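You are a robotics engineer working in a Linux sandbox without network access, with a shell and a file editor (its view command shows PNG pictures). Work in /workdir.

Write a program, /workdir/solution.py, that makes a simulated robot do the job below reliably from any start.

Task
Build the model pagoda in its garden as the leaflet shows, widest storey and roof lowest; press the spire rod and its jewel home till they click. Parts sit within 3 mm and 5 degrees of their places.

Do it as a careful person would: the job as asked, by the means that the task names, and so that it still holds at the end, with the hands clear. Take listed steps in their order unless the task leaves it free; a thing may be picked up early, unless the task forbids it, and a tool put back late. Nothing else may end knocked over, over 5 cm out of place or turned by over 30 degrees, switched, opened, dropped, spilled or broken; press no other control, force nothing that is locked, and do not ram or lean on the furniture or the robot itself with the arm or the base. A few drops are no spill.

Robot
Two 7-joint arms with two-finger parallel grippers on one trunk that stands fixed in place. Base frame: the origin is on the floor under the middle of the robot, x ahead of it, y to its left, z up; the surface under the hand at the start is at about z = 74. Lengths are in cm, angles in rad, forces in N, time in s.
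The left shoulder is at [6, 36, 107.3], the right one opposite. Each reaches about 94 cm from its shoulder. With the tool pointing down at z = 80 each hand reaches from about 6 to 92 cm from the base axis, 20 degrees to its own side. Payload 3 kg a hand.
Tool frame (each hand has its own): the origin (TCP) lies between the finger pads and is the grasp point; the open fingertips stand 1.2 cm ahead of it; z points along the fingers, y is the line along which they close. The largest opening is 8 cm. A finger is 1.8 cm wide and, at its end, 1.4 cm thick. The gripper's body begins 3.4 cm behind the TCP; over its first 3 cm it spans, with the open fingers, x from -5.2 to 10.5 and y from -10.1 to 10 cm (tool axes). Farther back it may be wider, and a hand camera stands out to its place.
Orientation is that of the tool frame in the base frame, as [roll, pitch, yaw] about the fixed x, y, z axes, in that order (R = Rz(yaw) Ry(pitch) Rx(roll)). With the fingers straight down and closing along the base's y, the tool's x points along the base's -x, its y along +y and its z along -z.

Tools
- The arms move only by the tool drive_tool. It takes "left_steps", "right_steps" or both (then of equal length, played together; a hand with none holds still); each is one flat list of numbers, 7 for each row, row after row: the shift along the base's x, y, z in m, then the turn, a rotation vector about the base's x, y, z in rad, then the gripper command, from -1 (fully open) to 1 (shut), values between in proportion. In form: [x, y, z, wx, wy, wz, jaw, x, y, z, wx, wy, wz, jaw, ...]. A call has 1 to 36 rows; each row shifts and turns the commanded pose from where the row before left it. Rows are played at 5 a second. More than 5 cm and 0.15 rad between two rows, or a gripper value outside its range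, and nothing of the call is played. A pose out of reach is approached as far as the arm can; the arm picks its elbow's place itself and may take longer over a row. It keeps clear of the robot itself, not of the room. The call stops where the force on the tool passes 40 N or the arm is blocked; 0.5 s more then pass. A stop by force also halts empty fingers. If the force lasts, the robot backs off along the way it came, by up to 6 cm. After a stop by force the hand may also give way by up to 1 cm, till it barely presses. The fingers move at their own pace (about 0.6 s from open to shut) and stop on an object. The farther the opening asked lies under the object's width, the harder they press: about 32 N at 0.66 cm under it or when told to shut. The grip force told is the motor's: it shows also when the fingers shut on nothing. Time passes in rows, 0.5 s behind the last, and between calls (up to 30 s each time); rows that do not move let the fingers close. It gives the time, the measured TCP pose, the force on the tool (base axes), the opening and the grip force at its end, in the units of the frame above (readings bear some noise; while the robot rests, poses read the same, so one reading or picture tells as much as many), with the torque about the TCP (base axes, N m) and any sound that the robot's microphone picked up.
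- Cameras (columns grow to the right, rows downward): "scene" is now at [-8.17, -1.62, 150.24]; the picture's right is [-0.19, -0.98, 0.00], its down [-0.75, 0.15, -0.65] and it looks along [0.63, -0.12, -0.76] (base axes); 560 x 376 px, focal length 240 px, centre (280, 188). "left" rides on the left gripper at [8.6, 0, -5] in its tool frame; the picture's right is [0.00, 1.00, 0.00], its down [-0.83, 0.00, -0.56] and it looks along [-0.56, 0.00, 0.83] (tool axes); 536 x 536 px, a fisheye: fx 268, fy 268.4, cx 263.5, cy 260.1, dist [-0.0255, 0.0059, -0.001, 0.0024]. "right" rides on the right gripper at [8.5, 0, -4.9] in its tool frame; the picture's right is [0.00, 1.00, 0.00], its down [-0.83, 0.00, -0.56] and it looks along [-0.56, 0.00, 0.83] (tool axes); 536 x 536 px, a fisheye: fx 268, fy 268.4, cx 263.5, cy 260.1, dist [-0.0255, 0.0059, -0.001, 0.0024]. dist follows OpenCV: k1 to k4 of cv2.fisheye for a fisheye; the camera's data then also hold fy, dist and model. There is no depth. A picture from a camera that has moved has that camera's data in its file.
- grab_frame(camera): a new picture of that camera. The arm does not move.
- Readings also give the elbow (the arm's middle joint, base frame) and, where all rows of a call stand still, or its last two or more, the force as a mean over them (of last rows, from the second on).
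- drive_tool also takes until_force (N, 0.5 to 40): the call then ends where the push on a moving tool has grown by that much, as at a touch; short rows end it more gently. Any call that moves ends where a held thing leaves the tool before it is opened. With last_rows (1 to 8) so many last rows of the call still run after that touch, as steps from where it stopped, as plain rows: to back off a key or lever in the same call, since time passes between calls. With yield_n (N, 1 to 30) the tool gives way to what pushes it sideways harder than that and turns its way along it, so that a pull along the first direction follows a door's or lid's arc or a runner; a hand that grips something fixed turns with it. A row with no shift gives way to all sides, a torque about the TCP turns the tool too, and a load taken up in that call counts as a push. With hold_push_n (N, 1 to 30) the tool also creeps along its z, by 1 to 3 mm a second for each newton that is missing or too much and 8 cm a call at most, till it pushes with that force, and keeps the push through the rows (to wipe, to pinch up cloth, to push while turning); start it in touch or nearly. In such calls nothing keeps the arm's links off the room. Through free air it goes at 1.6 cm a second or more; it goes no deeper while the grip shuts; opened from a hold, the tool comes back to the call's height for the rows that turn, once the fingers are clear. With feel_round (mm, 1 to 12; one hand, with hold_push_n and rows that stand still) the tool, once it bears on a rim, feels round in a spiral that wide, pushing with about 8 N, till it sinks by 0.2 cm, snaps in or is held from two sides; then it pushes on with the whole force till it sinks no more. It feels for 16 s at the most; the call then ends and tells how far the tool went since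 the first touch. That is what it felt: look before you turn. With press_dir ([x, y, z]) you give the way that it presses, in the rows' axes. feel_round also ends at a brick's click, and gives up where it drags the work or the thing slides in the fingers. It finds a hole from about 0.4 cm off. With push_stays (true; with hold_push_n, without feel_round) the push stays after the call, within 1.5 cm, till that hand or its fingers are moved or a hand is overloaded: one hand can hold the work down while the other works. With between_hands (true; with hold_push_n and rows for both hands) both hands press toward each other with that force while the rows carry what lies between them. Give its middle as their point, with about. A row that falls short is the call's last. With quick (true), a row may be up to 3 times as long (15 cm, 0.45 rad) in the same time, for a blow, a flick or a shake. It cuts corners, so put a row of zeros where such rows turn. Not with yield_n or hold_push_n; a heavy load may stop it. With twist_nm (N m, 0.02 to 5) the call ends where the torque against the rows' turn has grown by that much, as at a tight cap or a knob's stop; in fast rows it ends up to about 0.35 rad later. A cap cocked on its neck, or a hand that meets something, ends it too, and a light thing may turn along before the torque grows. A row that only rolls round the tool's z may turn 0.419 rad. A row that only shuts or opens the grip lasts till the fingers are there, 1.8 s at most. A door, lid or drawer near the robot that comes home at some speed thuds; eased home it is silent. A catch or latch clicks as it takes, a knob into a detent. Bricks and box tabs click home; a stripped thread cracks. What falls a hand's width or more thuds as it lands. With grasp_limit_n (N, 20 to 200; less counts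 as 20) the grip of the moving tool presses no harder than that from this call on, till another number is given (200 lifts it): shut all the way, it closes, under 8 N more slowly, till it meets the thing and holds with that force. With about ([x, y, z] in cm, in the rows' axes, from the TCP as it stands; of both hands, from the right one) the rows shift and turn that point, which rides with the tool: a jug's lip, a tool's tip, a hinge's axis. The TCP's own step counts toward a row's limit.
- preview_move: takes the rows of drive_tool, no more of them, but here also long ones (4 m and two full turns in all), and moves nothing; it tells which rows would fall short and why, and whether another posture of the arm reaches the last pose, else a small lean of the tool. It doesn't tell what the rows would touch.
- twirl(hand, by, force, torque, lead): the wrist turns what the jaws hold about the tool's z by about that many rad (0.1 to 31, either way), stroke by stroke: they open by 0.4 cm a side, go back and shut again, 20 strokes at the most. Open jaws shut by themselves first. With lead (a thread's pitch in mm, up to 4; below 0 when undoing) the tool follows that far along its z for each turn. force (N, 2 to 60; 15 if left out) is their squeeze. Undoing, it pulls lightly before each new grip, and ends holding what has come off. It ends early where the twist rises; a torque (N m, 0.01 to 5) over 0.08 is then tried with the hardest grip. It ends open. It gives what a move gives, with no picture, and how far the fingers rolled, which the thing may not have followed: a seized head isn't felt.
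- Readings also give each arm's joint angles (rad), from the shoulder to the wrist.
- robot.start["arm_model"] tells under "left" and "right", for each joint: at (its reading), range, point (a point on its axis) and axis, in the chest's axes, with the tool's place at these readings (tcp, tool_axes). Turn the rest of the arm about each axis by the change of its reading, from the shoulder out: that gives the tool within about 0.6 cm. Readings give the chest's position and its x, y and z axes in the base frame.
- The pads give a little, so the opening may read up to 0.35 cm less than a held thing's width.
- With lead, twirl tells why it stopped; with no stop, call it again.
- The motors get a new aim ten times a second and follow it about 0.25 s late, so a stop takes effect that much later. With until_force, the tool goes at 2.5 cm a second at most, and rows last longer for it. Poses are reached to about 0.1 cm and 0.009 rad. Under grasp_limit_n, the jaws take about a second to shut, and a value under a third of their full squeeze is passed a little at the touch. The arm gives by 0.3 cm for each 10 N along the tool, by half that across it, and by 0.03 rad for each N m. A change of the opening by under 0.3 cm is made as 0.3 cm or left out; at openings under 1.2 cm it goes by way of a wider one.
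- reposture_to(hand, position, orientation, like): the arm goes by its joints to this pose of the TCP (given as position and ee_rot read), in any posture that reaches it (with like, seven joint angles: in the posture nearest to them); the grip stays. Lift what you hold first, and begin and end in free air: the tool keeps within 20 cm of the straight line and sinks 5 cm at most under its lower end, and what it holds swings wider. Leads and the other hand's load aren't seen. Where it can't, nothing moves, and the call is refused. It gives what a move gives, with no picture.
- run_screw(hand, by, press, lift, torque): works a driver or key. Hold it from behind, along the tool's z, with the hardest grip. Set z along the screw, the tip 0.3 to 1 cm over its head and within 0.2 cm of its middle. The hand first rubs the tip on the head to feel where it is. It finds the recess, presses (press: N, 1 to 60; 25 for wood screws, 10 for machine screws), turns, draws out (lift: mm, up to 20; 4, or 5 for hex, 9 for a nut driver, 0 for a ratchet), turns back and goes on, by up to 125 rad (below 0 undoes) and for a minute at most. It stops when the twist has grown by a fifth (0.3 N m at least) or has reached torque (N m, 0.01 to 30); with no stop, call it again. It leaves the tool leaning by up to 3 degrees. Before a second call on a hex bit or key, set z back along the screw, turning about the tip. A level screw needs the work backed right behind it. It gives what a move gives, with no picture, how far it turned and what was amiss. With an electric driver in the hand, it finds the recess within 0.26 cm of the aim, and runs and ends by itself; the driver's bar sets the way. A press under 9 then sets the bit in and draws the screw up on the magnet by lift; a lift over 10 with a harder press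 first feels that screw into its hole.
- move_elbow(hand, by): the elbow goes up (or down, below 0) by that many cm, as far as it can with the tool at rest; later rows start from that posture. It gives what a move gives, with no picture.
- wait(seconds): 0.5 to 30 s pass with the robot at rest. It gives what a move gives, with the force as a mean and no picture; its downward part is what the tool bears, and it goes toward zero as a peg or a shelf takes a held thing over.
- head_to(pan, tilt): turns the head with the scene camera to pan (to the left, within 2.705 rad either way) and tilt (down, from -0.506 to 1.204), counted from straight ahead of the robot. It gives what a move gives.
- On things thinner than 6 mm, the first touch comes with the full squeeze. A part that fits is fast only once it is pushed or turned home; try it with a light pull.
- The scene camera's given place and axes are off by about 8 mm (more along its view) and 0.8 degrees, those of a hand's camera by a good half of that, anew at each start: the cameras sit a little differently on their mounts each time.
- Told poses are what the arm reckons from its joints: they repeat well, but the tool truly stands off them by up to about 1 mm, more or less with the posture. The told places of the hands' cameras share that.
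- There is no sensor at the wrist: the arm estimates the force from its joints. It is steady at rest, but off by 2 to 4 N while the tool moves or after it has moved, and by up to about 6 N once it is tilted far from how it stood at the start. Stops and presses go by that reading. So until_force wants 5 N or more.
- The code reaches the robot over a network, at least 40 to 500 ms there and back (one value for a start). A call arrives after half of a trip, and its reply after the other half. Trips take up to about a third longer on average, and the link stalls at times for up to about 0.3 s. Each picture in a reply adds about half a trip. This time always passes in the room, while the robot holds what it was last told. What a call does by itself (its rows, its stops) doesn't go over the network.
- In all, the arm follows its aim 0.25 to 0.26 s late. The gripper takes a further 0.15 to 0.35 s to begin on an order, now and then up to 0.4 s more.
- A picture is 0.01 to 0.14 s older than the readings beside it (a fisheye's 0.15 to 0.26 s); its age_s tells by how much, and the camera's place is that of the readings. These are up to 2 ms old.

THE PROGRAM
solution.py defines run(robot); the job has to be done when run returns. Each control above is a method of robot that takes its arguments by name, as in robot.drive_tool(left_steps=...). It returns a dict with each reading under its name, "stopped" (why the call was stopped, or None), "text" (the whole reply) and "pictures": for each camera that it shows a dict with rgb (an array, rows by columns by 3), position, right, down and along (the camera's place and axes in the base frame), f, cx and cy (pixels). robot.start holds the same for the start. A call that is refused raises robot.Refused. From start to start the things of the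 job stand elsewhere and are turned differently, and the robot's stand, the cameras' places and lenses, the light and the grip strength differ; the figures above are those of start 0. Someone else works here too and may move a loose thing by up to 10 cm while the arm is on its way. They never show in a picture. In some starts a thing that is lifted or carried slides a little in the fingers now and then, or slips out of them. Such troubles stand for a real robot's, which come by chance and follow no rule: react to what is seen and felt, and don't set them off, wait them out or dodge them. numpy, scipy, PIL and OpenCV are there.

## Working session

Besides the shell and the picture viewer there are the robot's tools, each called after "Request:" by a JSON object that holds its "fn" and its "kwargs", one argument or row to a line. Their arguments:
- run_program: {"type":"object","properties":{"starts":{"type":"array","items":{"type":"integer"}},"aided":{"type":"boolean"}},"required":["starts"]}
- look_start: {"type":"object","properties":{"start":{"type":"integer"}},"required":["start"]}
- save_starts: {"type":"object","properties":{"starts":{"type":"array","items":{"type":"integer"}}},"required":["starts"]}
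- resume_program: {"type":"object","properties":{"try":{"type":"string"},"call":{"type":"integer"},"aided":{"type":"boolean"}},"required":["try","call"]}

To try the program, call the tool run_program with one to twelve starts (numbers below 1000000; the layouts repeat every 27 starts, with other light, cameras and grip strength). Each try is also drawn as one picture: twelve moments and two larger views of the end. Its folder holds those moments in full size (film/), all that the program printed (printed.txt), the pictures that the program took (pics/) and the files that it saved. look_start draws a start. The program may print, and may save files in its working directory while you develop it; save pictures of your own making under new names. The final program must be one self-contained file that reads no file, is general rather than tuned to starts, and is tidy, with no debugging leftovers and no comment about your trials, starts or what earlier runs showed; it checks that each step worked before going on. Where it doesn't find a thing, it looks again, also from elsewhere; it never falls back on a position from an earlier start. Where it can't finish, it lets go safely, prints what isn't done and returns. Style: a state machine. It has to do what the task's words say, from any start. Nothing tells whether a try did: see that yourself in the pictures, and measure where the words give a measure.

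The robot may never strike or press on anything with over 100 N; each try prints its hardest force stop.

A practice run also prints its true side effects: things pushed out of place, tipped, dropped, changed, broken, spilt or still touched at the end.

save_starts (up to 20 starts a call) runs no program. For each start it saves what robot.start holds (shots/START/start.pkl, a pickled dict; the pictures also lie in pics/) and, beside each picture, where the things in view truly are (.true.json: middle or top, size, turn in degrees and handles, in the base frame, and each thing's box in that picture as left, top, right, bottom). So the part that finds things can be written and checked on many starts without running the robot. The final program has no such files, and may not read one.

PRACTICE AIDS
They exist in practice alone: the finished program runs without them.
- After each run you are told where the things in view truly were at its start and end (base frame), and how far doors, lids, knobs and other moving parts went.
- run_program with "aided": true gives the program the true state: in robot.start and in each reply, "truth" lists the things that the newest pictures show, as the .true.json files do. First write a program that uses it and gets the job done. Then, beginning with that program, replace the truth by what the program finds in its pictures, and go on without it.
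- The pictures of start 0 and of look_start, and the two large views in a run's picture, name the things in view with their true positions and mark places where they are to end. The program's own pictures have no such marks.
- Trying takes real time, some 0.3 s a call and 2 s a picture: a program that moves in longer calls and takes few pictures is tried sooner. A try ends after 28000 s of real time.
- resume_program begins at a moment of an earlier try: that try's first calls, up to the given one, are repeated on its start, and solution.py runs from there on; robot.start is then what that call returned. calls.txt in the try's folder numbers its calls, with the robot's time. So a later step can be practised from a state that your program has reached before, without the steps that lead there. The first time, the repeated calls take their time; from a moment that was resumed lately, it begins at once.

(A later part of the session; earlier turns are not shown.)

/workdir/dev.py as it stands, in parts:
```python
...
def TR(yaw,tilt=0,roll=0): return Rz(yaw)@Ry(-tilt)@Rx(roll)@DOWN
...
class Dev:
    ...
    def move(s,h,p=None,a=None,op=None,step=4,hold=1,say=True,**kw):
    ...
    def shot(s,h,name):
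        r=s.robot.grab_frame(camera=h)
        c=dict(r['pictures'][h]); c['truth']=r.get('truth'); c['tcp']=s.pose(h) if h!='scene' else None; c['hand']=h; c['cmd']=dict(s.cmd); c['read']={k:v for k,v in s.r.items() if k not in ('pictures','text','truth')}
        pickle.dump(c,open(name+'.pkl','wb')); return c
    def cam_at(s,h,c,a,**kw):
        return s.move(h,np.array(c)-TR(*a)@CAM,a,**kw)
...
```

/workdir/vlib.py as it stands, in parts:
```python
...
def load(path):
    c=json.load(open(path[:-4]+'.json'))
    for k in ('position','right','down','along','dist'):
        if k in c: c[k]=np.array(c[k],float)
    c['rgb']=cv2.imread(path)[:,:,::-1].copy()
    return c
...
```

```bash
cd /workdir; cat > kin.py <<'E'
import numpy as np
from scipy.spatial.transform import Rotation as Rot
class Kin:
    def __init__(s,m,chest):
        s.q0=np.array(m['at']); s.lim=np.array(m['range']); s.pt=np.array(m['point'])+chest; s.ax=np.array(m['axis']); s.ax/=np.linalg.norm(s.ax,axis=1)[:,None]
        s.tcp=np.array(m['tcp'])+chest; s.R=Rot.from_matrix(np.array(m['tool_axes']).T).as_matrix()
        s.K=np.array([np.cross(np.eye(3),a) for a in s.ax])
    def fk(s,q):
        n=len(q); R=np.tile(np.eye(3),(n,1,1)); t=np.zeros((n,3)); A=[];P=[]
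        for i in range(7):
            A.append(R@s.ax[i]); P.append(R@s.pt[i]+t); d=(q[:,i]-s.q0[i])[:,None,None]
            R=R@(np.eye(3)+np.sin(d)*s.K[i]+(1-np.cos(d))*(s.K[i]@s.K[i])); t=P[-1]-R@s.pt[i]
        return R@s.tcp+t,R@s.R,np.stack(A,1),np.stack(P,1)
    def ik(s,p,R,q,it=40):
        q=q.copy()
        for k in range(it):
            p0,R0,A,P=s.fk(q); e=np.c_[(p-p0)/30,Rot.from_matrix(R@R0.transpose(0,2,1)).as_rotvec()]
            J=np.concatenate([np.cross(A,p0[:,None]-P)/30,A],2).transpose(0,2,1)
            b=np.zeros_like(q); b[:,2]=-q[:,2]*0.3*(k<it-8)
            y=np.linalg.solve(J@J.transpose(0,2,1)+0.003*np.eye(6),(e-np.einsum('nij,nj->ni',J,b))[...,None])
            d=(J.transpose(0,2,1)@y)[...,0]+b; d*=np.minimum(1,0.5/abs(d).max(1).clip(1e-9))[:,None]
            q=q+d; q[:,:6]=q[:,:6].clip(s.lim[:6,0],s.lim[:6,1])
        return q,np.linalg.norm(e,axis=1),P
E
cat > k1.py <<'E'
from kin import *; from dev import TR
import pickle,time
np.set_printoptions(precision=2,suppress=True,linewidth=170)
st=pickle.load(open('shots/0/start.pkl','rb')); K=Kin(st['arm_model']['right'],np.array(st['chest position']))
for p in ([79.7,-13.4,84.8],[62.5,-15,101]):
  for yaw in range(-120,271,30):
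    q=K.q0[None]
    for t in np.linspace(0,1,12): q,e,P=K.ik(np.array([p]),TR(yaw*min(1,2*t),-90*max(0,2*t-1))[None],q,20)
    print(p,yaw,q[0],e.round(3),'elbow',P[0,3],'wrist',P[0,5])
E
python3 k1.py
```

```text
[79.7, -13.4, 84.8] -120 [0.1  0.96 0.02 1.55 2.1  1.2  0.52] [0.] elbow [ 36.48 -32.82 118.58] wrist [ 65.54 -29.12  92.43]
[79.7, -13.4, 84.8] -90 [0.01 1.25 0.03 1.03 1.57 1.54 0.86] [0.] elbow [ 38.58 -35.34 109.37] wrist [ 73.03 -34.09  90.55]
[79.7, -13.4, 84.8] -60 [-0.15  1.69  0.75  0.36  0.54  1.9   1.19] [0.29] elbow [ 38.19 -40.82 104.68] wrist [ 74.52 -36.36  90.44]
[79.7, -13.4, 84.8] -30 [-0.33  1.46  0.81  0.88  0.18  2.04  1.04] [0.59] elbow [ 37.51 -34.23  98.93] wrist [ 75.97 -34.46  90.98]
[79.7, -13.4, 84.8] 0 [0.04 1.32 0.28 0.75 0.13 2.5  0.47] [0.84] elbow [ 37.06 -30.41  98.92] wrist [ 76.01 -25.84  96.72]
[79.7, -13.4, 84.8] 30 [ 0.49  1.31 -0.2   0.74 -0.1   2.53 -0.35] [0.85] elbow [ 35.19 -23.95  99.01] wrist [70.72 -7.27 97.5 ]
[79.7, -13.4, 84.8] 60 [ 0.87  1.43 -0.71  0.86 -0.2   2.13 -0.98] [0.64] elbow [ 33.19 -20.08  98.76] wrist [65.03  1.72 91.43]
[79.7, -13.4, 84.8] 90 [ 0.85  1.48 -0.6   0.74 -0.61  1.83 -1.07] [0.33] elbow [ 32.09 -20.06  95.84] wrist [61.99  4.42 88.8 ]
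[79.7, -13.4, 84.8] 120 [ 0.59  1.33 -0.03  0.89 -1.51  1.6  -0.92] [0.] elbow [ 33.3 -18.1 106.8] wrist [63.29  1.02 90.12]
[79.7, -13.4, 84.8] 150 [ 0.51  0.99 -0.02  1.5  -2.01  1.24 -0.57] [0.] elbow [ 33.03 -20.99 117.82] wrist [59.41 -7.15 92.22]
[79.7, -13.4, 84.8] 180 [ 1.04  1.62 -0.91  1.46  0.9  -0.58 -2.64] [0.28] elbow [ 27.85 -12.55 101.1 ] wrist [ 58.36 -17.35  76.83]
[79.7, -13.4, 84.8] 210 [-0.39  1.56  0.85  1.51 -0.72 -0.58 -3.7 ] [0.41] elbow [ 37.79 -41.92 102.81] wrist [ 58.37 -20.62  77.02]
[79.7, -13.4, 84.8] 240 [ 0.1   0.96  0.02  1.55  2.1   1.2  -5.76] [0.] elbow [ 36.48 -32.82 118.58] wrist [ 65.54 -29.12  92.43]
[79.7, -13.4, 84.8] 270 [ 0.01  1.25  0.03  1.03  1.57  1.54 -5.42] [0.] elbow [ 38.58 -35.34 109.37] wrist [ 73.03 -34.09  90.55]
[62.5, -15, 101] -120 [ 0.12  0.22 -0.    2.34  2.13  1.24  0.48] [0.] elbow [ 20.82 -34.2  136.35] wrist [ 48.6  -30.87 108.79]
[62.5, -15, 101] -90 [0.   0.43 0.   2.04 1.57 1.57 0.68] [0.] elbow [ 26.55 -35.92 132.69] wrist [ 57.   -35.69 107.87]
[62.5, -15, 101] -60 [-0.01  0.71  0.01  1.57  1.21  1.96  0.79] [0.] elbow [ 32.87 -36.14 125.86] wrist [ 67.42 -36.06 107.18]
[62.5, -15, 101] -30 [0.06 1.15 0.01 0.79 1.06 2.45 0.95] [0.] elbow [ 38.17 -34.06 112.55] wrist [ 76.83 -31.56 106.1 ]
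[62.5, -15, 101] 0 [ 0.15  1.2  -0.05  0.6   0.53  2.8   0.47] [0.32] elbow [ 37.89 -32.35 101.33] wrist [ 76.44 -29.31 108.21]
[62.5, -15, 101] 30 [ 0.43  1.43  0.01  0.19 -0.24  3.06 -0.23] [0.32] elbow [ 35.54 -23.05 112.42] wrist [ 71.42  -7.26 109.98]
[62.5, -15, 101] 60 [ 0.69  1.53 -0.32  0.17 -0.98  2.67 -1.28] [0.08] elbow [ 32.03 -16.3  108.1 ] wrist [ 63.69   6.8  105.53]
[62.5, -15, 101] 90 [ 0.7   0.84 -0.01  1.35 -1.12  2.12 -0.83] [0.] elbow [ 28.18 -17.34 122.35] wrist [ 56.01   5.69 106.94]
[62.5, -15, 101] 120 [ 0.73  0.52 -0.01  1.89 -1.42  1.7  -0.72] [0.] elbow [ 23.13 -20.88 130.64] wrist [ 47.11   0.01 107.6 ]
[62.5, -15, 101] 150 [ 0.64  0.28  0.    2.25 -1.91  1.35 -0.57] [0.] elbow [ 19.37 -25.93 135.35] wrist [ 42.22  -8.74 108.43]
[62.5, -15, 101] 180 [ 0.47  0.14  0.01  2.43 -2.59  1.07 -0.29] [0.] elbow [ 17.3  -30.17 137.39] wrist [ 41.81 -17.48 109.44]
[62.5, -15, 101] 210 [ 0.3   0.12 -0.    2.45  2.86  1.02 -6.14] [0.02] elbow [ 17.56 -32.41 137.64] wrist [ 43.96 -24.28 109.71]
[62.5, -15, 101] 240 [ 0.12  0.22 -0.    2.34  2.13  1.24 -5.8 ] [0.] elbow [ 20.82 -34.2  136.35] wrist [ 48.6  -30.87 108.79]
[62.5, -15, 101] 270 [ 0.    0.43  0.    2.04  1.57  1.57 -5.61] [0.] elbow [ 26.55 -35.92 132.69] wrist [ 57.   -35.69 107.87]
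```

```bash
cd /workdir; tail -4 runs/009_start0/calls.txt; cat > solution.py <<'E'
import sys; sys.path.insert(0,'/workdir')
from dev import *
def run(robot):
    if 'right_position' not in robot.start: robot.start=robot.wait(seconds=0.5)
    d=Dev(robot); h='right'
    d.move(h,[70,-23,98],[-100,-45]); r=d.move(h,[74,-18,92],[-100,-90]); print(r['right_joint angles'])
    d.ang[h]=np.array([-100.,-90,0]); R=TR(-100,-90)
    top=np.array([79.74,-13.38,83.8]); p=top-R@np.array([-0.62,0,0.6])
    d.move(h,p+[0,0,2.5],hold=2); d.shot(h,'jover2')
    d.move(h,p+[0,0,0.5],hold=2); d.shot(h,'jover1')
    for z in np.arange(0.2,-2.0,-0.15):
        r=d.move(h,p+[0,0,z],hold=2)
        if r['right_force'][2]>25: break
    d.shot(h,'jin')
    d.move(h,op=3,hold=4); d.shot(h,'jfree'); d.move(h,p-R[:,2]*5); d.shot(h,'jaway')
E
```

```text
41 67.0 s grab_frame
42 69.2 s drive_tool
43 71.2 s drive_tool
44 71.6 s grab_frame
```

Request:
{"fn": "resume_program", "kwargs": {
  "try": "009_start0",
  "call": 43,
  "aided": true
}}

```text
start 0: the program ran to its end; ended at 113 s after 26 calls; force stops 0; side effects: none; picture: runs/010_start0/film.png
truly, at the start (base frame, cm): widest pagoda storey middle [38.0, -6.1, 75.1], turned -60.0 degrees; widest pagoda roof middle [54.4, -52.7, 75.4], turned 132.0 degrees; wide pagoda storey middle [53.2, 12.2, 75.1], turned 80.0 degrees; wide pagoda roof middle [72.1, -36.2, 75.4], turned -94.0 degrees; middling pagoda storey middle [82.5, -1.4, 75.1], turned -162.0 degrees; middling pagoda roof middle [39.4, -27.3, 75.4], turned 137.0 degrees; narrow pagoda storey middle [43.1, 22.6, 75.1], turned 98.0 degrees; narrow pagoda roof middle [73.4, -50.4, 75.4], turned -96.0 degrees; narrowest pagoda storey middle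 [66.8, 17.1, 75.1], turned -120.0 degrees; narrowest pagoda roof middle [79.7, -13.4, 76.0], turned -82.0 degrees; model lantern middle [38.1, 14.2, 76.3], turned 138.0 degrees; model lantern middle [46.8, 13.4, 76.3], turned 79.0 degrees; model tree middle [88.1, 20.0, 78.1], turned 175.0 degrees; model stair middle [67.6, 31.2, 75.0], turned 125.0 degrees; spire dome middle [79.3, 19.4, 74.6], turned 86.0 degrees; ring stack middle [68.3, 8.8, 75.7], turned 55.0 degrees
truly, at the end (base frame, cm): widest pagoda storey middle [38.0, -6.1, 75.1], turned -60.0 degrees; widest pagoda roof middle [54.4, -52.7, 75.4], turned 132.0 degrees; wide pagoda storey middle [53.2, 12.2, 75.1], turned 80.0 degrees; wide pagoda roof middle [72.1, -36.2, 75.4], turned -94.0 degrees; middling pagoda storey middle [82.5, -1.4, 75.1], turned -162.0 degrees; middling pagoda roof middle [39.4, -27.3, 75.4], turned 137.0 degrees; narrow pagoda storey middle [43.1, 22.6, 75.1], turned 98.0 degrees; narrow pagoda roof middle [73.4, -50.4, 75.4], turned -96.0 degrees; narrowest pagoda storey middle [66.8, 17.1, 75.1], turned -120.0 degrees; narrowest pagoda roof middle [80.0, -13.3, 76.0], turned -82.0 degrees; model lantern middle [38.1, 14.2, 76.3], turned 138.0 degrees; model lantern middle [46.8, 13.4, 76.3], turned 79.0 degrees; model tree middle [88.1, 20.0, 78.1], turned 175.0 degrees; model stair middle [67.6, 31.2, 75.0], turned 125.0 degrees; spire dome middle [79.3, 19.4, 74.6], turned 86.0 degrees; ring stack middle [68.3, 8.8, 75.7], turned 55.0 degrees
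7, -0.2] op 1.5 32.2 None 76.1 {}
[-0.164, 0.806, 0.175, 1.658, 1.593, 1.388, 0.672]
right [ 79.64 -13.97  86.92] 3.2 -> [79.73, -14.06, 86.9] [2.426, -1.565, 2.11] F [1.5, 4.5, 1.3] op 1.5 31.9 None 78.1 {}
right [ 79.64 -13.97  84.92] 2.6 -> [79.74, -14.06, 84.94] [-0.426, -1.571, -1.32] F [2.1, 5.3, -0.4] op 1.5 32.0 None 80.6 {}
right [ 79.64 -13.97  84.62] 2.2 -> [79.73, -14.05, 84.58] [2.735, -1.57, 1.803] F [1.0, 4.6, 0.9] op 1.5 31.4 None 82.9 {}
right [ 79.64 -13.97  84.47] 2.1 -> [79.73, -14.05, 84.5] [2.758, -1.571, 1.78] F [1.8, 4.1, 0.9] op 1.5 31.6 None 84.5 {}
right [ 79.64 -13.97  84.32] 2.0 -> [79.75, -14.07, 84.36] [-0.396, -1.571, -1.349] F [2.8, 3.4, 1.5] op 1.5 31.9 None 86.2 {}
right [ 79.64 -13.97  84.17] 2.6 -> [79.75, -14.06, 84.16] [-0.353, -1.571, -1.393] F [2.0, 4.1, 1.0] op 1.5 32.2 None 87.7 {}
right [ 79.64 -13.97  84.02] 2.5 -> [79.75, -14.06, 84.05] [-0.347, -1.571, -1.398] F [0.4, 5.2, 1.2] op 1.5 31.9 None 89.5 {}
right [ 79.64 -13.97  83.87] 2.2 -> [79.74, -14.04, 83.83] [2.828, -1.571, 1.71] F [1.9, 4.3, 0.5] op 1.5 31.9 None 91.1 {}
right [ 79.64 -13.97  83.72] 2.4 -> [79.74, -14.07, 83.75] [-0.337, -1.571, -1.408] F [1.6, 4.6, 1.1] op 1.5 31.8 None 92.7 {}
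right [ 79.64 -13.97  83.57] 2.7 -> [79.75, -14.05, 83.6] [-0.293, -1.571, -1.452] F [2.1, 4.8, 2.7] op 1.5 32.0 None 94.4 {}
right [ 79.64 -13.97  83.42] 2.4 -> [79.77, -14.01, 83.58] [-1.575, -1.571, -0.171] F [1.1, 4.7, 5.5] op 1.5 31.9 None 96.0 {}
right [ 79.64 -13.97  83.27] 2.6 -> [79.81, -13.97, 83.58] [1.239, -1.567, -2.983] F [1.0, 4.9, 7.4] op 1.5 31.9 None 97.6 {}
right [ 79.64 -13.97  83.12] 2.3 -> [79.76, -13.98, 83.47] [1.112, -1.571, -2.855] F [-0.2, 5.0, 7.7] op 1.5 31.9 None 99.1 {'heard': 'snap'}
right [ 79.64 -13.97  82.97] 2.7 -> [79.81, -13.94, 83.51] [0.991, -1.569, -2.735] F [-1.1, 3.8, 10.7] op 1.5 32.3 None 100.7 {}
right [ 79.64 -13.97  82.82] 2.0 -> [79.77, -13.95, 83.5] [0.961, -1.566, -2.705] F [-0.8, 4.7, 12.0] op 1.5 32.1 None 102.2 {}
right [ 79.64 -13.97  82.67] 2.4 -> [79.79, -13.95, 83.49] [0.894, -1.564, -2.637] F [-0.2, 3.2, 15.0] op 1.5 32.0 None 104.0 {}
right [ 79.64 -13.97  82.52] 2.4 -> [79.8, -13.95, 83.49] [0.884, -1.562, -2.627] F [-0.3, 3.1, 16.9] op 1.5 32.0 None 105.6 {}
right [ 79.64 -13.97  82.52] 3.7 -> [79.83, -13.95, 83.48] [0.939, -1.562, -2.683] F [1.3, 3.9, 2.7] op 3.0 0.0 None 109.4 {}
right [ 78.77 -18.89  84.42] 1.3 -> [78.9, -18.92, 84.45] [-2.789, -1.569, 1.045] F [1.8, 5.0, 0.8] op 3.0 0.1 None 111.7 {}
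```

```bash
cd /workdir; cat > solution.py <<'E'
import sys; sys.path.insert(0,'/workdir')
from dev import *
def run(robot):
    d=Dev(robot); h='right'
    def pick(h,p,a,op,name,lift=5):
        p=np.array(p); R=TR(*np.r_[a,0][:2])
        d.move(h,[p[0],p[1],95],a,op=op,say=False); d.move(h,p-R[:,2]*4,say=False); d.shot(h,name+'_hover')
        d.move(h,p,step=1); d.move(h,op=0,hold=4); d.move(h,p+[0,0,lift],step=1,hold=2); d.shot(h,name+'_held')
    d.move('left',[50,35,105],[0,0])
    pick(h,[54.3,-52.76,77.2],[42,0],6.5,'roof')
    d.move(h,[52,-40,100],[-45,-45]); d.move(h,[50,-15,100],[-90,-90],hold=2); d.shot(h,'roof_level')
    d.cam_at('left',[50,7,98],[-90,56],hold=2); d.shot('left','under1')
    d.move(h,[50,-15,100],[-90,-20],hold=2); d.shot('left','under2')
    d.move('left',[50,25,105],[0,0])
    d.move(h,[54.3,-52.76,90],[42,0]); 
    d.move(h,[54.3,-52.76,77.2],step=1); d.move(h,op=6.5,hold=3); d.move(h,[54.3,-52.76,95])
    h='left'
    pick(h,[38.1,14.2,78.3],[48,0],4.5,'lantern')
    d.move(h,[38.1,14.2,78.3],step=1); d.move(h,op=4.5,hold=3); d.shot(h,'lantern_free'); d.move(h,[38.1,14.2,90])
    pick(h,[88.1,20,80.2],[0,25],4.5,'tree')
    d.move(h,[60,25,95],[0,25]); d.shot(h,'tree2')
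    d.move(h,[60,25,80.2],step=1);  d.move(h,op=4.5,hold=3); d.shot(h,'tree_free'); d.move(h,[58,25,90])
    pick(h,[60,25,80.0],[0,0],4.5,'treev')
    d.move(h,[60,25,80.0],step=1);  d.move(h,op=4.5,hold=3); d.shot(h,'treev_free'); d.move(h,[60,25,90])
E
```

```text
(no output)
```

Request:
{"fn": "run_program", "kwargs": {
  "starts": [0],
  "aided": true
}}

```text
start 0: the program ran to its end; ended at 116 s after 55 calls; force stops 0; side effects: none; picture: runs/011_start0/film.png
truly, at the start (base frame, cm): widest pagoda storey middle [38.0, -6.1, 75.1], turned -60.0 degrees; widest pagoda roof middle [54.4, -52.7, 75.4], turned 132.0 degrees; wide pagoda storey middle [53.2, 12.2, 75.1], turned 80.0 degrees; wide pagoda roof middle [72.1, -36.2, 75.4], turned -94.0 degrees; middling pagoda storey middle [82.5, -1.4, 75.1], turned -162.0 degrees; middling pagoda roof middle [39.4, -27.3, 75.4], turned 137.0 degrees; narrow pagoda storey middle [43.1, 22.6, 75.1], turned 98.0 degrees; narrow pagoda roof middle [73.4, -50.4, 75.4], turned -96.0 degrees; narrowest pagoda storey middle [66.8, 17.1, 75.1], turned -120.0 degrees; narrowest pagoda roof middle [79.7, -13.4, 76.0], turned -82.0 degrees; model lantern middle [38.1, 14.2, 76.3], turned 138.0 degrees; model lantern middle [46.8, 13.4, 76.3], turned 79.0 degrees; model tree middle [88.1, 20.0, 78.1], turned 175.0 degrees; model stair middle [67.6, 31.2, 75.0], turned 125.0 degrees; spire dome middle [79.3, 19.4, 74.6], turned 86.0 degrees; ring stack middle [68.3, 8.8, 75.7], turned 55.0 degrees
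truly, at the end (base frame, cm): widest pagoda storey middle [38.0, -6.1, 75.1], turned -60.0 degrees; widest pagoda roof middle [54.4, -52.7, 75.4], turned 132.0 degrees; wide pagoda storey middle [53.2, 12.2, 75.1], turned 80.0 degrees; wide pagoda roof middle [72.1, -36.2, 75.4], turned -94.0 degrees; middling pagoda storey middle [82.5, -1.4, 75.1], turned -162.0 degrees; middling pagoda roof middle [39.4, -27.3, 75.4], turned 137.0 degrees; narrow pagoda storey middle [43.1, 22.6, 75.1], turned 98.0 degrees; narrow pagoda roof middle [73.4, -50.4, 75.4], turned -96.0 degrees; narrowest pagoda storey middle [66.8, 17.1, 75.1], turned -120.0 degrees; narrowest pagoda roof middle [79.7, -13.4, 76.0], turned -82.0 degrees; model lantern middle [38.1, 14.2, 76.3], turned 138.0 degrees; model lantern middle [46.8, 13.4, 76.3], turned 79.0 degrees; model tree middle [60.5, 30.8, 75.5], turned 176.0 degrees; model stair middle [67.6, 31.2, 75.0], turned 125.0 degrees; spire dome middle [79.3, 19.4, 74.6], turned 86.0 degrees; ring stack middle [68.3, 8.8, 75.7], turned 55.0 degrees
1.6, 2.6] op 4.38 31.8 None 44.7 {}
right [ 54.3  -52.76  77.2 ] 2.4 -> [54.26, -52.82, 77.21] [3.136, 0.0, -2.409] F [-0.2, 1.4, 2.4] op 6.48 0.0 None 46.9 {}
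right [ 54.3  -52.76  95.  ] 1.5 -> [54.19, -52.83, 95.03] [3.138, -0.002, -2.409] F [0.6, 0.5, 1.1] op 6.48 0.1 None 49.1 {}
left [38.1 14.2 78.3] 1.6 -> [38.08, 14.3, 78.22] [-3.14, 0.004, -2.304] F [-1.1, 0.8, -0.2] op 4.5 0.1 None 56.4 {}
left [38.1 14.2 78.3] 2.4 -> [38.07, 14.31, 78.21] [-3.14, 0.004, -2.304] F [-1.0, 0.8, -0.2] op 2.19 31.7 None 58.8 {}
left [38.1 14.2 83.3] 2.8 -> [38.07, 14.29, 83.23] [-3.14, 0.004, -2.304] F [-0.1, -0.6, -0.9] op 2.19 32.3 None 61.1 {}
left [38.1 14.2 78.3] 2.6 -> [38.11, 14.29, 78.21] [-3.14, 0.004, -2.304] F [-0.5, -0.2, -0.5] op 2.19 32.1 None 64.0 {}
left [38.1 14.2 78.3] 2.0 -> [38.1, 14.3, 78.22] [-3.14, 0.004, -2.304] F [-0.5, -0.2, -0.3] op 4.47 0.1 None 66.3 {}
left [38.1 14.2 90. ] 1.2 -> [38.06, 14.25, 89.91] [-3.14, 0.004, -2.304] F [-0.4, 0.1, -1.3] op 4.47 0.1 None 68.9 {}
left [88.1 20.  80.2] 1.6 -> [88.15, 20.17, 80.06] [3.14, 0.438, 3.141] F [-2.2, -0.3, 1.2] op 4.47 0.1 None 77.5 {}
left [88.1 20.  80.2] 2.6 -> [88.16, 20.18, 80.2] [3.142, 0.44, 3.141] F [-0.2, -0.7, 3.6] op 2.49 31.7 None 80.0 {}
left [88.1 20.  85.2] 3.0 -> [88.14, 20.16, 85.11] [3.142, 0.438, 3.141] F [-0.5, -0.3, 1.0] op 2.49 32.1 None 82.3 {}
left [60. 25. 95.] 4.4 -> [60.03, 25.12, 94.83] [3.14, 0.438, 3.141] F [-0.5, -1.5, 0.7] op 2.49 32.0 None 86.1 {}
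left [60.  25.  80.2] 6.5 -> [60.1, 25.05, 80.2] [3.142, 0.44, 3.141] F [-1.2, -0.4, 4.7] op 2.49 31.6 None 91.1 {}
left [60.  25.  80.2] 2.8 -> [60.08, 25.06, 79.96] [3.142, 0.44, 3.141] F [-1.2, -1.1, 2.1] op 4.5 0.0 None 93.3 {}
left [58. 25. 90.] 2.3 -> [58.01, 25.08, 89.81] [3.142, 0.44, 3.141] F [-1.3, -0.4, 0.1] op 4.5 0.0 None 95.9 {}
left [60. 25. 80.] 1.3 -> [60.06, 25.12, 79.78] [-3.136, 0.0, 3.14] F [-0.3, 0.8, -1.0] op 4.5 0.0 None 102.5 {}
left [60. 25. 80.] 1.6 -> [60.06, 25.13, 79.79] [-3.136, 0.0, 3.14] F [-0.2, 0.9, -1.0] op 0.0 23.5 None 105.1 {}
left [60. 25. 85.] 2.1 -> [60.05, 25.09, 84.84] [-3.136, 0.0, 3.14] F [-0.6, 0.1, -0.9] op 0.0 23.1 None 107.6 {}
left [60. 25. 80.] 2.0 -> [60.05, 25.06, 79.75] [-3.136, 0.0, 3.14] F [1.1, -0.3, -0.8] op 0.0 23.5 None 110.5 {}
left [60. 25. 80.] 1.6 -> [60.05, 25.06, 79.77] [-3.136, 0.0, 3.14] F [1.1, -0.3, -0.8] op 4.53 0.0 None 112.9 {}
left [60. 25. 90.] 1.6 -> [60.01, 25.11, 89.84] [-3.136, 0.0, -3.142] F [0.2, -0.2, -0.4] op 4.53 0.1 None 115.4 {}
```

```bash
cd /workdir; ls; ls runs; cat dev.py; cat kin.py; cat vlib.py
```

```text
__pycache__
cal0.pkl
cal1.pkl
dev.py
explore1.py
f1.py
f2.py
f3.py
f4.py
f5.py
f6.py
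f7.py
fitdev.py
k1.py
kin.py
pics
runs
shots
solution.py
start0
stats.py
v
vlib.py
003_start4
004_start0
005_start0
006_start0
007_start0
008_start0
009_start0
010_start0
011_start0
import numpy as np, cv2, time, pickle
from scipy.spatial.transform import Rotation as Rot
DOWN=np.diag([-1.,1,-1])
def Rz(a): return Rot.from_euler('z',a,degrees=True).as_matrix()
def Ry(a): return Rot.from_euler('y',a,degrees=True).as_matrix()
def Rx(a): return Rot.from_euler('x',a,degrees=True).as_matrix()
def TR(yaw,tilt=0,roll=0): return Rz(yaw)@Ry(-tilt)@Rx(roll)@DOWN
CAM=np.array([8.6,0,-5.0])
class Dev:
    def __init__(s,robot):
        s.robot=robot; s.r=robot.start; s.jaw={'left':-1,'right':-1}; s.cmd={}; s.ang={}
        for h in s.jaw:
            s.cmd[h]=s.pose(h); e=Rot.from_matrix(s.cmd[h][1]@DOWN).as_euler('ZYX',degrees=True); s.ang[h]=np.array([e[0],-e[1],e[2]])
            s.jaw[h]=1-s.r[h+'_opening']/4 if s.r[h+'_finger_force']<5 else 1
            s.jaw[h]=float(np.clip(s.jaw[h],-1,1))
    def pose(s,h):
        r=s.r; return np.array(r[h+'_position']),Rot.from_euler('xyz',r[h+'_ee_rot']).as_matrix()
    def move(s,h,p=None,a=None,op=None,step=4,hold=1,say=True,**kw):
        p0,R0=s.cmd[h]; a0=s.ang[h]
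        p=p0 if p is None else np.array(p,float)
        a=a0 if a is None else np.r_[a,0,0][:3].astype(float)
        if op is not None: s.jaw[h]=1-op/4
        n=int(max(1,np.ceil(np.linalg.norm(p-p0)/step),np.ceil(np.linalg.norm(a-a0)/7.8)))
        rows=[]; Rp=R0
        for i in range(1,n+1):
            R=TR(*(a0+(a-a0)*i/n)); rows.append(list((p-p0)/n/100)+list(Rot.from_matrix(R@Rp.T).as_rotvec())+[s.jaw[h]]); Rp=R
        rows+=[[0]*6+[s.jaw[h]]]*hold
        t=time.time()
        while rows:
            r=s.robot.drive_tool(**{h+'_steps':[float(x) for q in rows[:36] for x in q]},**kw); s.r=r; rows=rows[36:]
        s.cmd[h]=(p,Rp); s.ang[h]=a
        if r['stopped']: s.cmd[h]=s.pose(h)
        if say: s.say(h,np.round(p,2),round(time.time()-t,1))
        return r
    def say(s,h,*x):
        r=s.r
        print(h,*x,'->',r[h+'_position'],r[h+'_ee_rot'],'F',r[h+'_force'],'op',r[h+'_opening'],r[h+'_finger_force'],r['stopped'],r['t'],{k:v for k,v in r.items() if not k.startswith(('left_','right_','left j','right j','chest','head','stop')) and k not in('t','text','stopped','truth','pictures')})
    def shot(s,h,name):
        r=s.robot.grab_frame(camera=h)
        c=dict(r['pictures'][h]); c['truth']=r.get('truth'); c['tcp']=s.pose(h) if h!='scene' else None; c['hand']=h; c['cmd']=dict(s.cmd); c['read']={k:v for k,v in s.r.items() if k not in ('pictures','text','truth')}
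        pickle.dump(c,open(name+'.pkl','wb')); return c
    def cam_at(s,h,c,a,**kw):
        return s.move(h,np.array(c)-TR(*a)@CAM,a,**kw)
    def view(s,h,name,t,dist,elev,yaw,tilt=0,up=0):
        c=np.array(t)+Rz(yaw)@np.array([-dist*np.cos(np.radians(elev)),0,dist*np.sin(np.radians(elev))])
        p0,R0=s.cmd[h]; p=c-TR(yaw,tilt)@CAM; z=max(up,p[2])
        if up:
            if p0[2]<z: s.move(h,[p0[0],p0[1],z],say=False,hold=0)
            s.move(h,[p[0],p[1],z],[yaw,tilt],say=False,hold=0)
        s.move(h,p,[yaw,tilt],hold=2); return s.shot(h,name)
import numpy as np
from scipy.spatial.transform import Rotation as Rot
class Kin:
    def __init__(s,m,chest):
        s.q0=np.array(m['at']); s.lim=np.array(m['range']); s.pt=np.array(m['point'])+chest; s.ax=np.array(m['axis']); s.ax/=np.linalg.norm(s.ax,axis=1)[:,None]
        s.tcp=np.array(m['tcp'])+chest; s.R=Rot.from_matrix(np.array(m['tool_axes']).T).as_matrix()
        s.K=np.array([np.cross(np.eye(3),a) for a in s.ax])
    def fk(s,q):
        n=len(q); R=np.tile(np.eye(3),(n,1,1)); t=np.zeros((n,3)); A=[];P=[]
        for i in range(7):
            A.append(R@s.ax[i]); P.append(R@s.pt[i]+t); d=(q[:,i]-s.q0[i])[:,None,None]
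            R=R@(np.eye(3)+np.sin(d)*s.K[i]+(1-np.cos(d))*(s.K[i]@s.K[i])); t=P[-1]-R@s.pt[i]
        return R@s.tcp+t,R@s.R,np.stack(A,1),np.stack(P,1)
    def ik(s,p,R,q,it=40):
        q=q.copy()
        for k in range(it):
            p0,R0,A,P=s.fk(q); e=np.c_[(p-p0)/30,Rot.from_matrix(R@R0.transpose(0,2,1)).as_rotvec()]
            J=np.concatenate([np.cross(A,p0[:,None]-P)/30,A],2).transpose(0,2,1)
            b=np.zeros_like(q); b[:,2]=-q[:,2]*0.3*(k<it-8)
            y=np.linalg.solve(J@J.transpose(0,2,1)+0.003*np.eye(6),(e-np.einsum('nij,nj->ni',J,b))[...,None])
            d=(J.transpose(0,2,1)@y)[...,0]+b; d*=np.minimum(1,0.5/abs(d).max(1).clip(1e-9))[:,None]
            q=q+d; q[:,:6]=q[:,:6].clip(s.lim[:6,0],s.lim[:6,1])
        return q,np.linalg.norm(e,axis=1),P
import numpy as np, cv2, json, pickle
def load(path):
    c=json.load(open(path[:-4]+'.json'))
    for k in ('position','right','down','along','dist'):
        if k in c: c[k]=np.array(c[k],float)
    c['rgb']=cv2.imread(path)[:,:,::-1].copy()
    return c
def project(c,P):
    P=np.asarray(P,float); d=P-c['position']
    x,y,z=d@c['right'],d@c['down'],d@c['along']
    if 'dist' not in c: return np.stack([c['cx']+c['f']*x/z,c['cy']+c['f']*y/z],-1)
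    r=np.hypot(x,y)+1e-12; t=np.arctan2(r,z); k=c['dist']; t2=t*t
    td=t*(1+t2*(k[0]+t2*(k[1]+t2*(k[2]+t2*k[3]))))
    return np.stack([c['cx']+c['f']*td*x/r,c['cy']+c['fy']*td*y/r],-1)
def look(c,target,half,n=1000,up=(0,0,1),aspect=1.0):
    """virtual pinhole view toward target; half = half width in cm at the target"""
    t=np.array(target,float); a=t-c['position']; a/=np.linalg.norm(a)
    r=np.cross(a,up); r/=np.linalg.norm(r); d=np.cross(a,r)
    u=np.linspace(-half,half,n); v=np.linspace(-half*aspect,half*aspect,int(n*aspect))
    P=t+u[None,:,None]*r+v[:,None,None]*d
    m=project(c,P).astype(np.float32)
    return cv2.remap(c['rgb'][:,:,::-1],m[...,0],m[...,1],cv2.INTER_CUBIC)
def ortho(c,x0,x1,y0,y1,z,s):
    xs=np.arange(x1,x0,-1/s); ys=np.arange(y1,y0,-1/s)
    P=np.stack(np.broadcast_arrays(xs[:,None],ys[None,:],z),-1)
    m=project(c,P).astype(np.float32)
    return cv2.remap(c['rgb'][:,:,::-1],m[...,0],m[...,1],cv2.INTER_CUBIC)
def rays(c,uv):
    uv=np.asarray(uv,float); x=(uv[...,0]-c['cx'])/c['f']; y=(uv[...,1]-c['cy'])/c['fy']
    td=np.hypot(x,y)+1e-12; t=td.copy(); k=c['dist']
    for i in range(6):
        t2=t*t; t=td/(1+t2*(k[0]+t2*(k[1]+t2*(k[2]+t2*k[3]))))
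    s=np.sin(t)/td
    return (x*s)[...,None]*c['right']+(y*s)[...,None]*c['down']+np.cos(t)[...,None]*c['along']
def plane(c,o,u,v,ur,vr,s,grid=1.0):
    """picture of the plane o+a*u+b*v with a grid of ticks; b grows upward"""
    a=np.arange(ur[0],ur[1],1/s); b=np.arange(vr[1],vr[0],-1/s)
    P=np.array(o,float)+a[None,:,None]*np.array(u,float)+b[:,None,None]*np.array(v,float)
    m=project(c,P).astype(np.float32); im=cv2.remap(c['rgb'][:,:,::-1],m[...,0],m[...,1],cv2.INTER_CUBIC)
    for k in np.arange(np.ceil(ur[0]/grid)*grid,ur[1],grid):
        x=int(round((k-ur[0])*s)); cv2.putText(im,'%g'%round(k,2),(x-6,12),0,0.35,(0,255,255))
        for l in np.arange(np.ceil(vr[0]/grid)*grid,vr[1],grid):
            y=int(round((vr[1]-l)*s)); cv2.circle(im,(x,y),1,(255,255,0),-1)
    for l in np.arange(np.ceil(vr[0]/grid)*grid,vr[1],grid):
        cv2.putText(im,'%g'%round(l,2),(0,int(round((vr[1]-l)*s))+4),0,0.35,(0,255,255))
    return im
```

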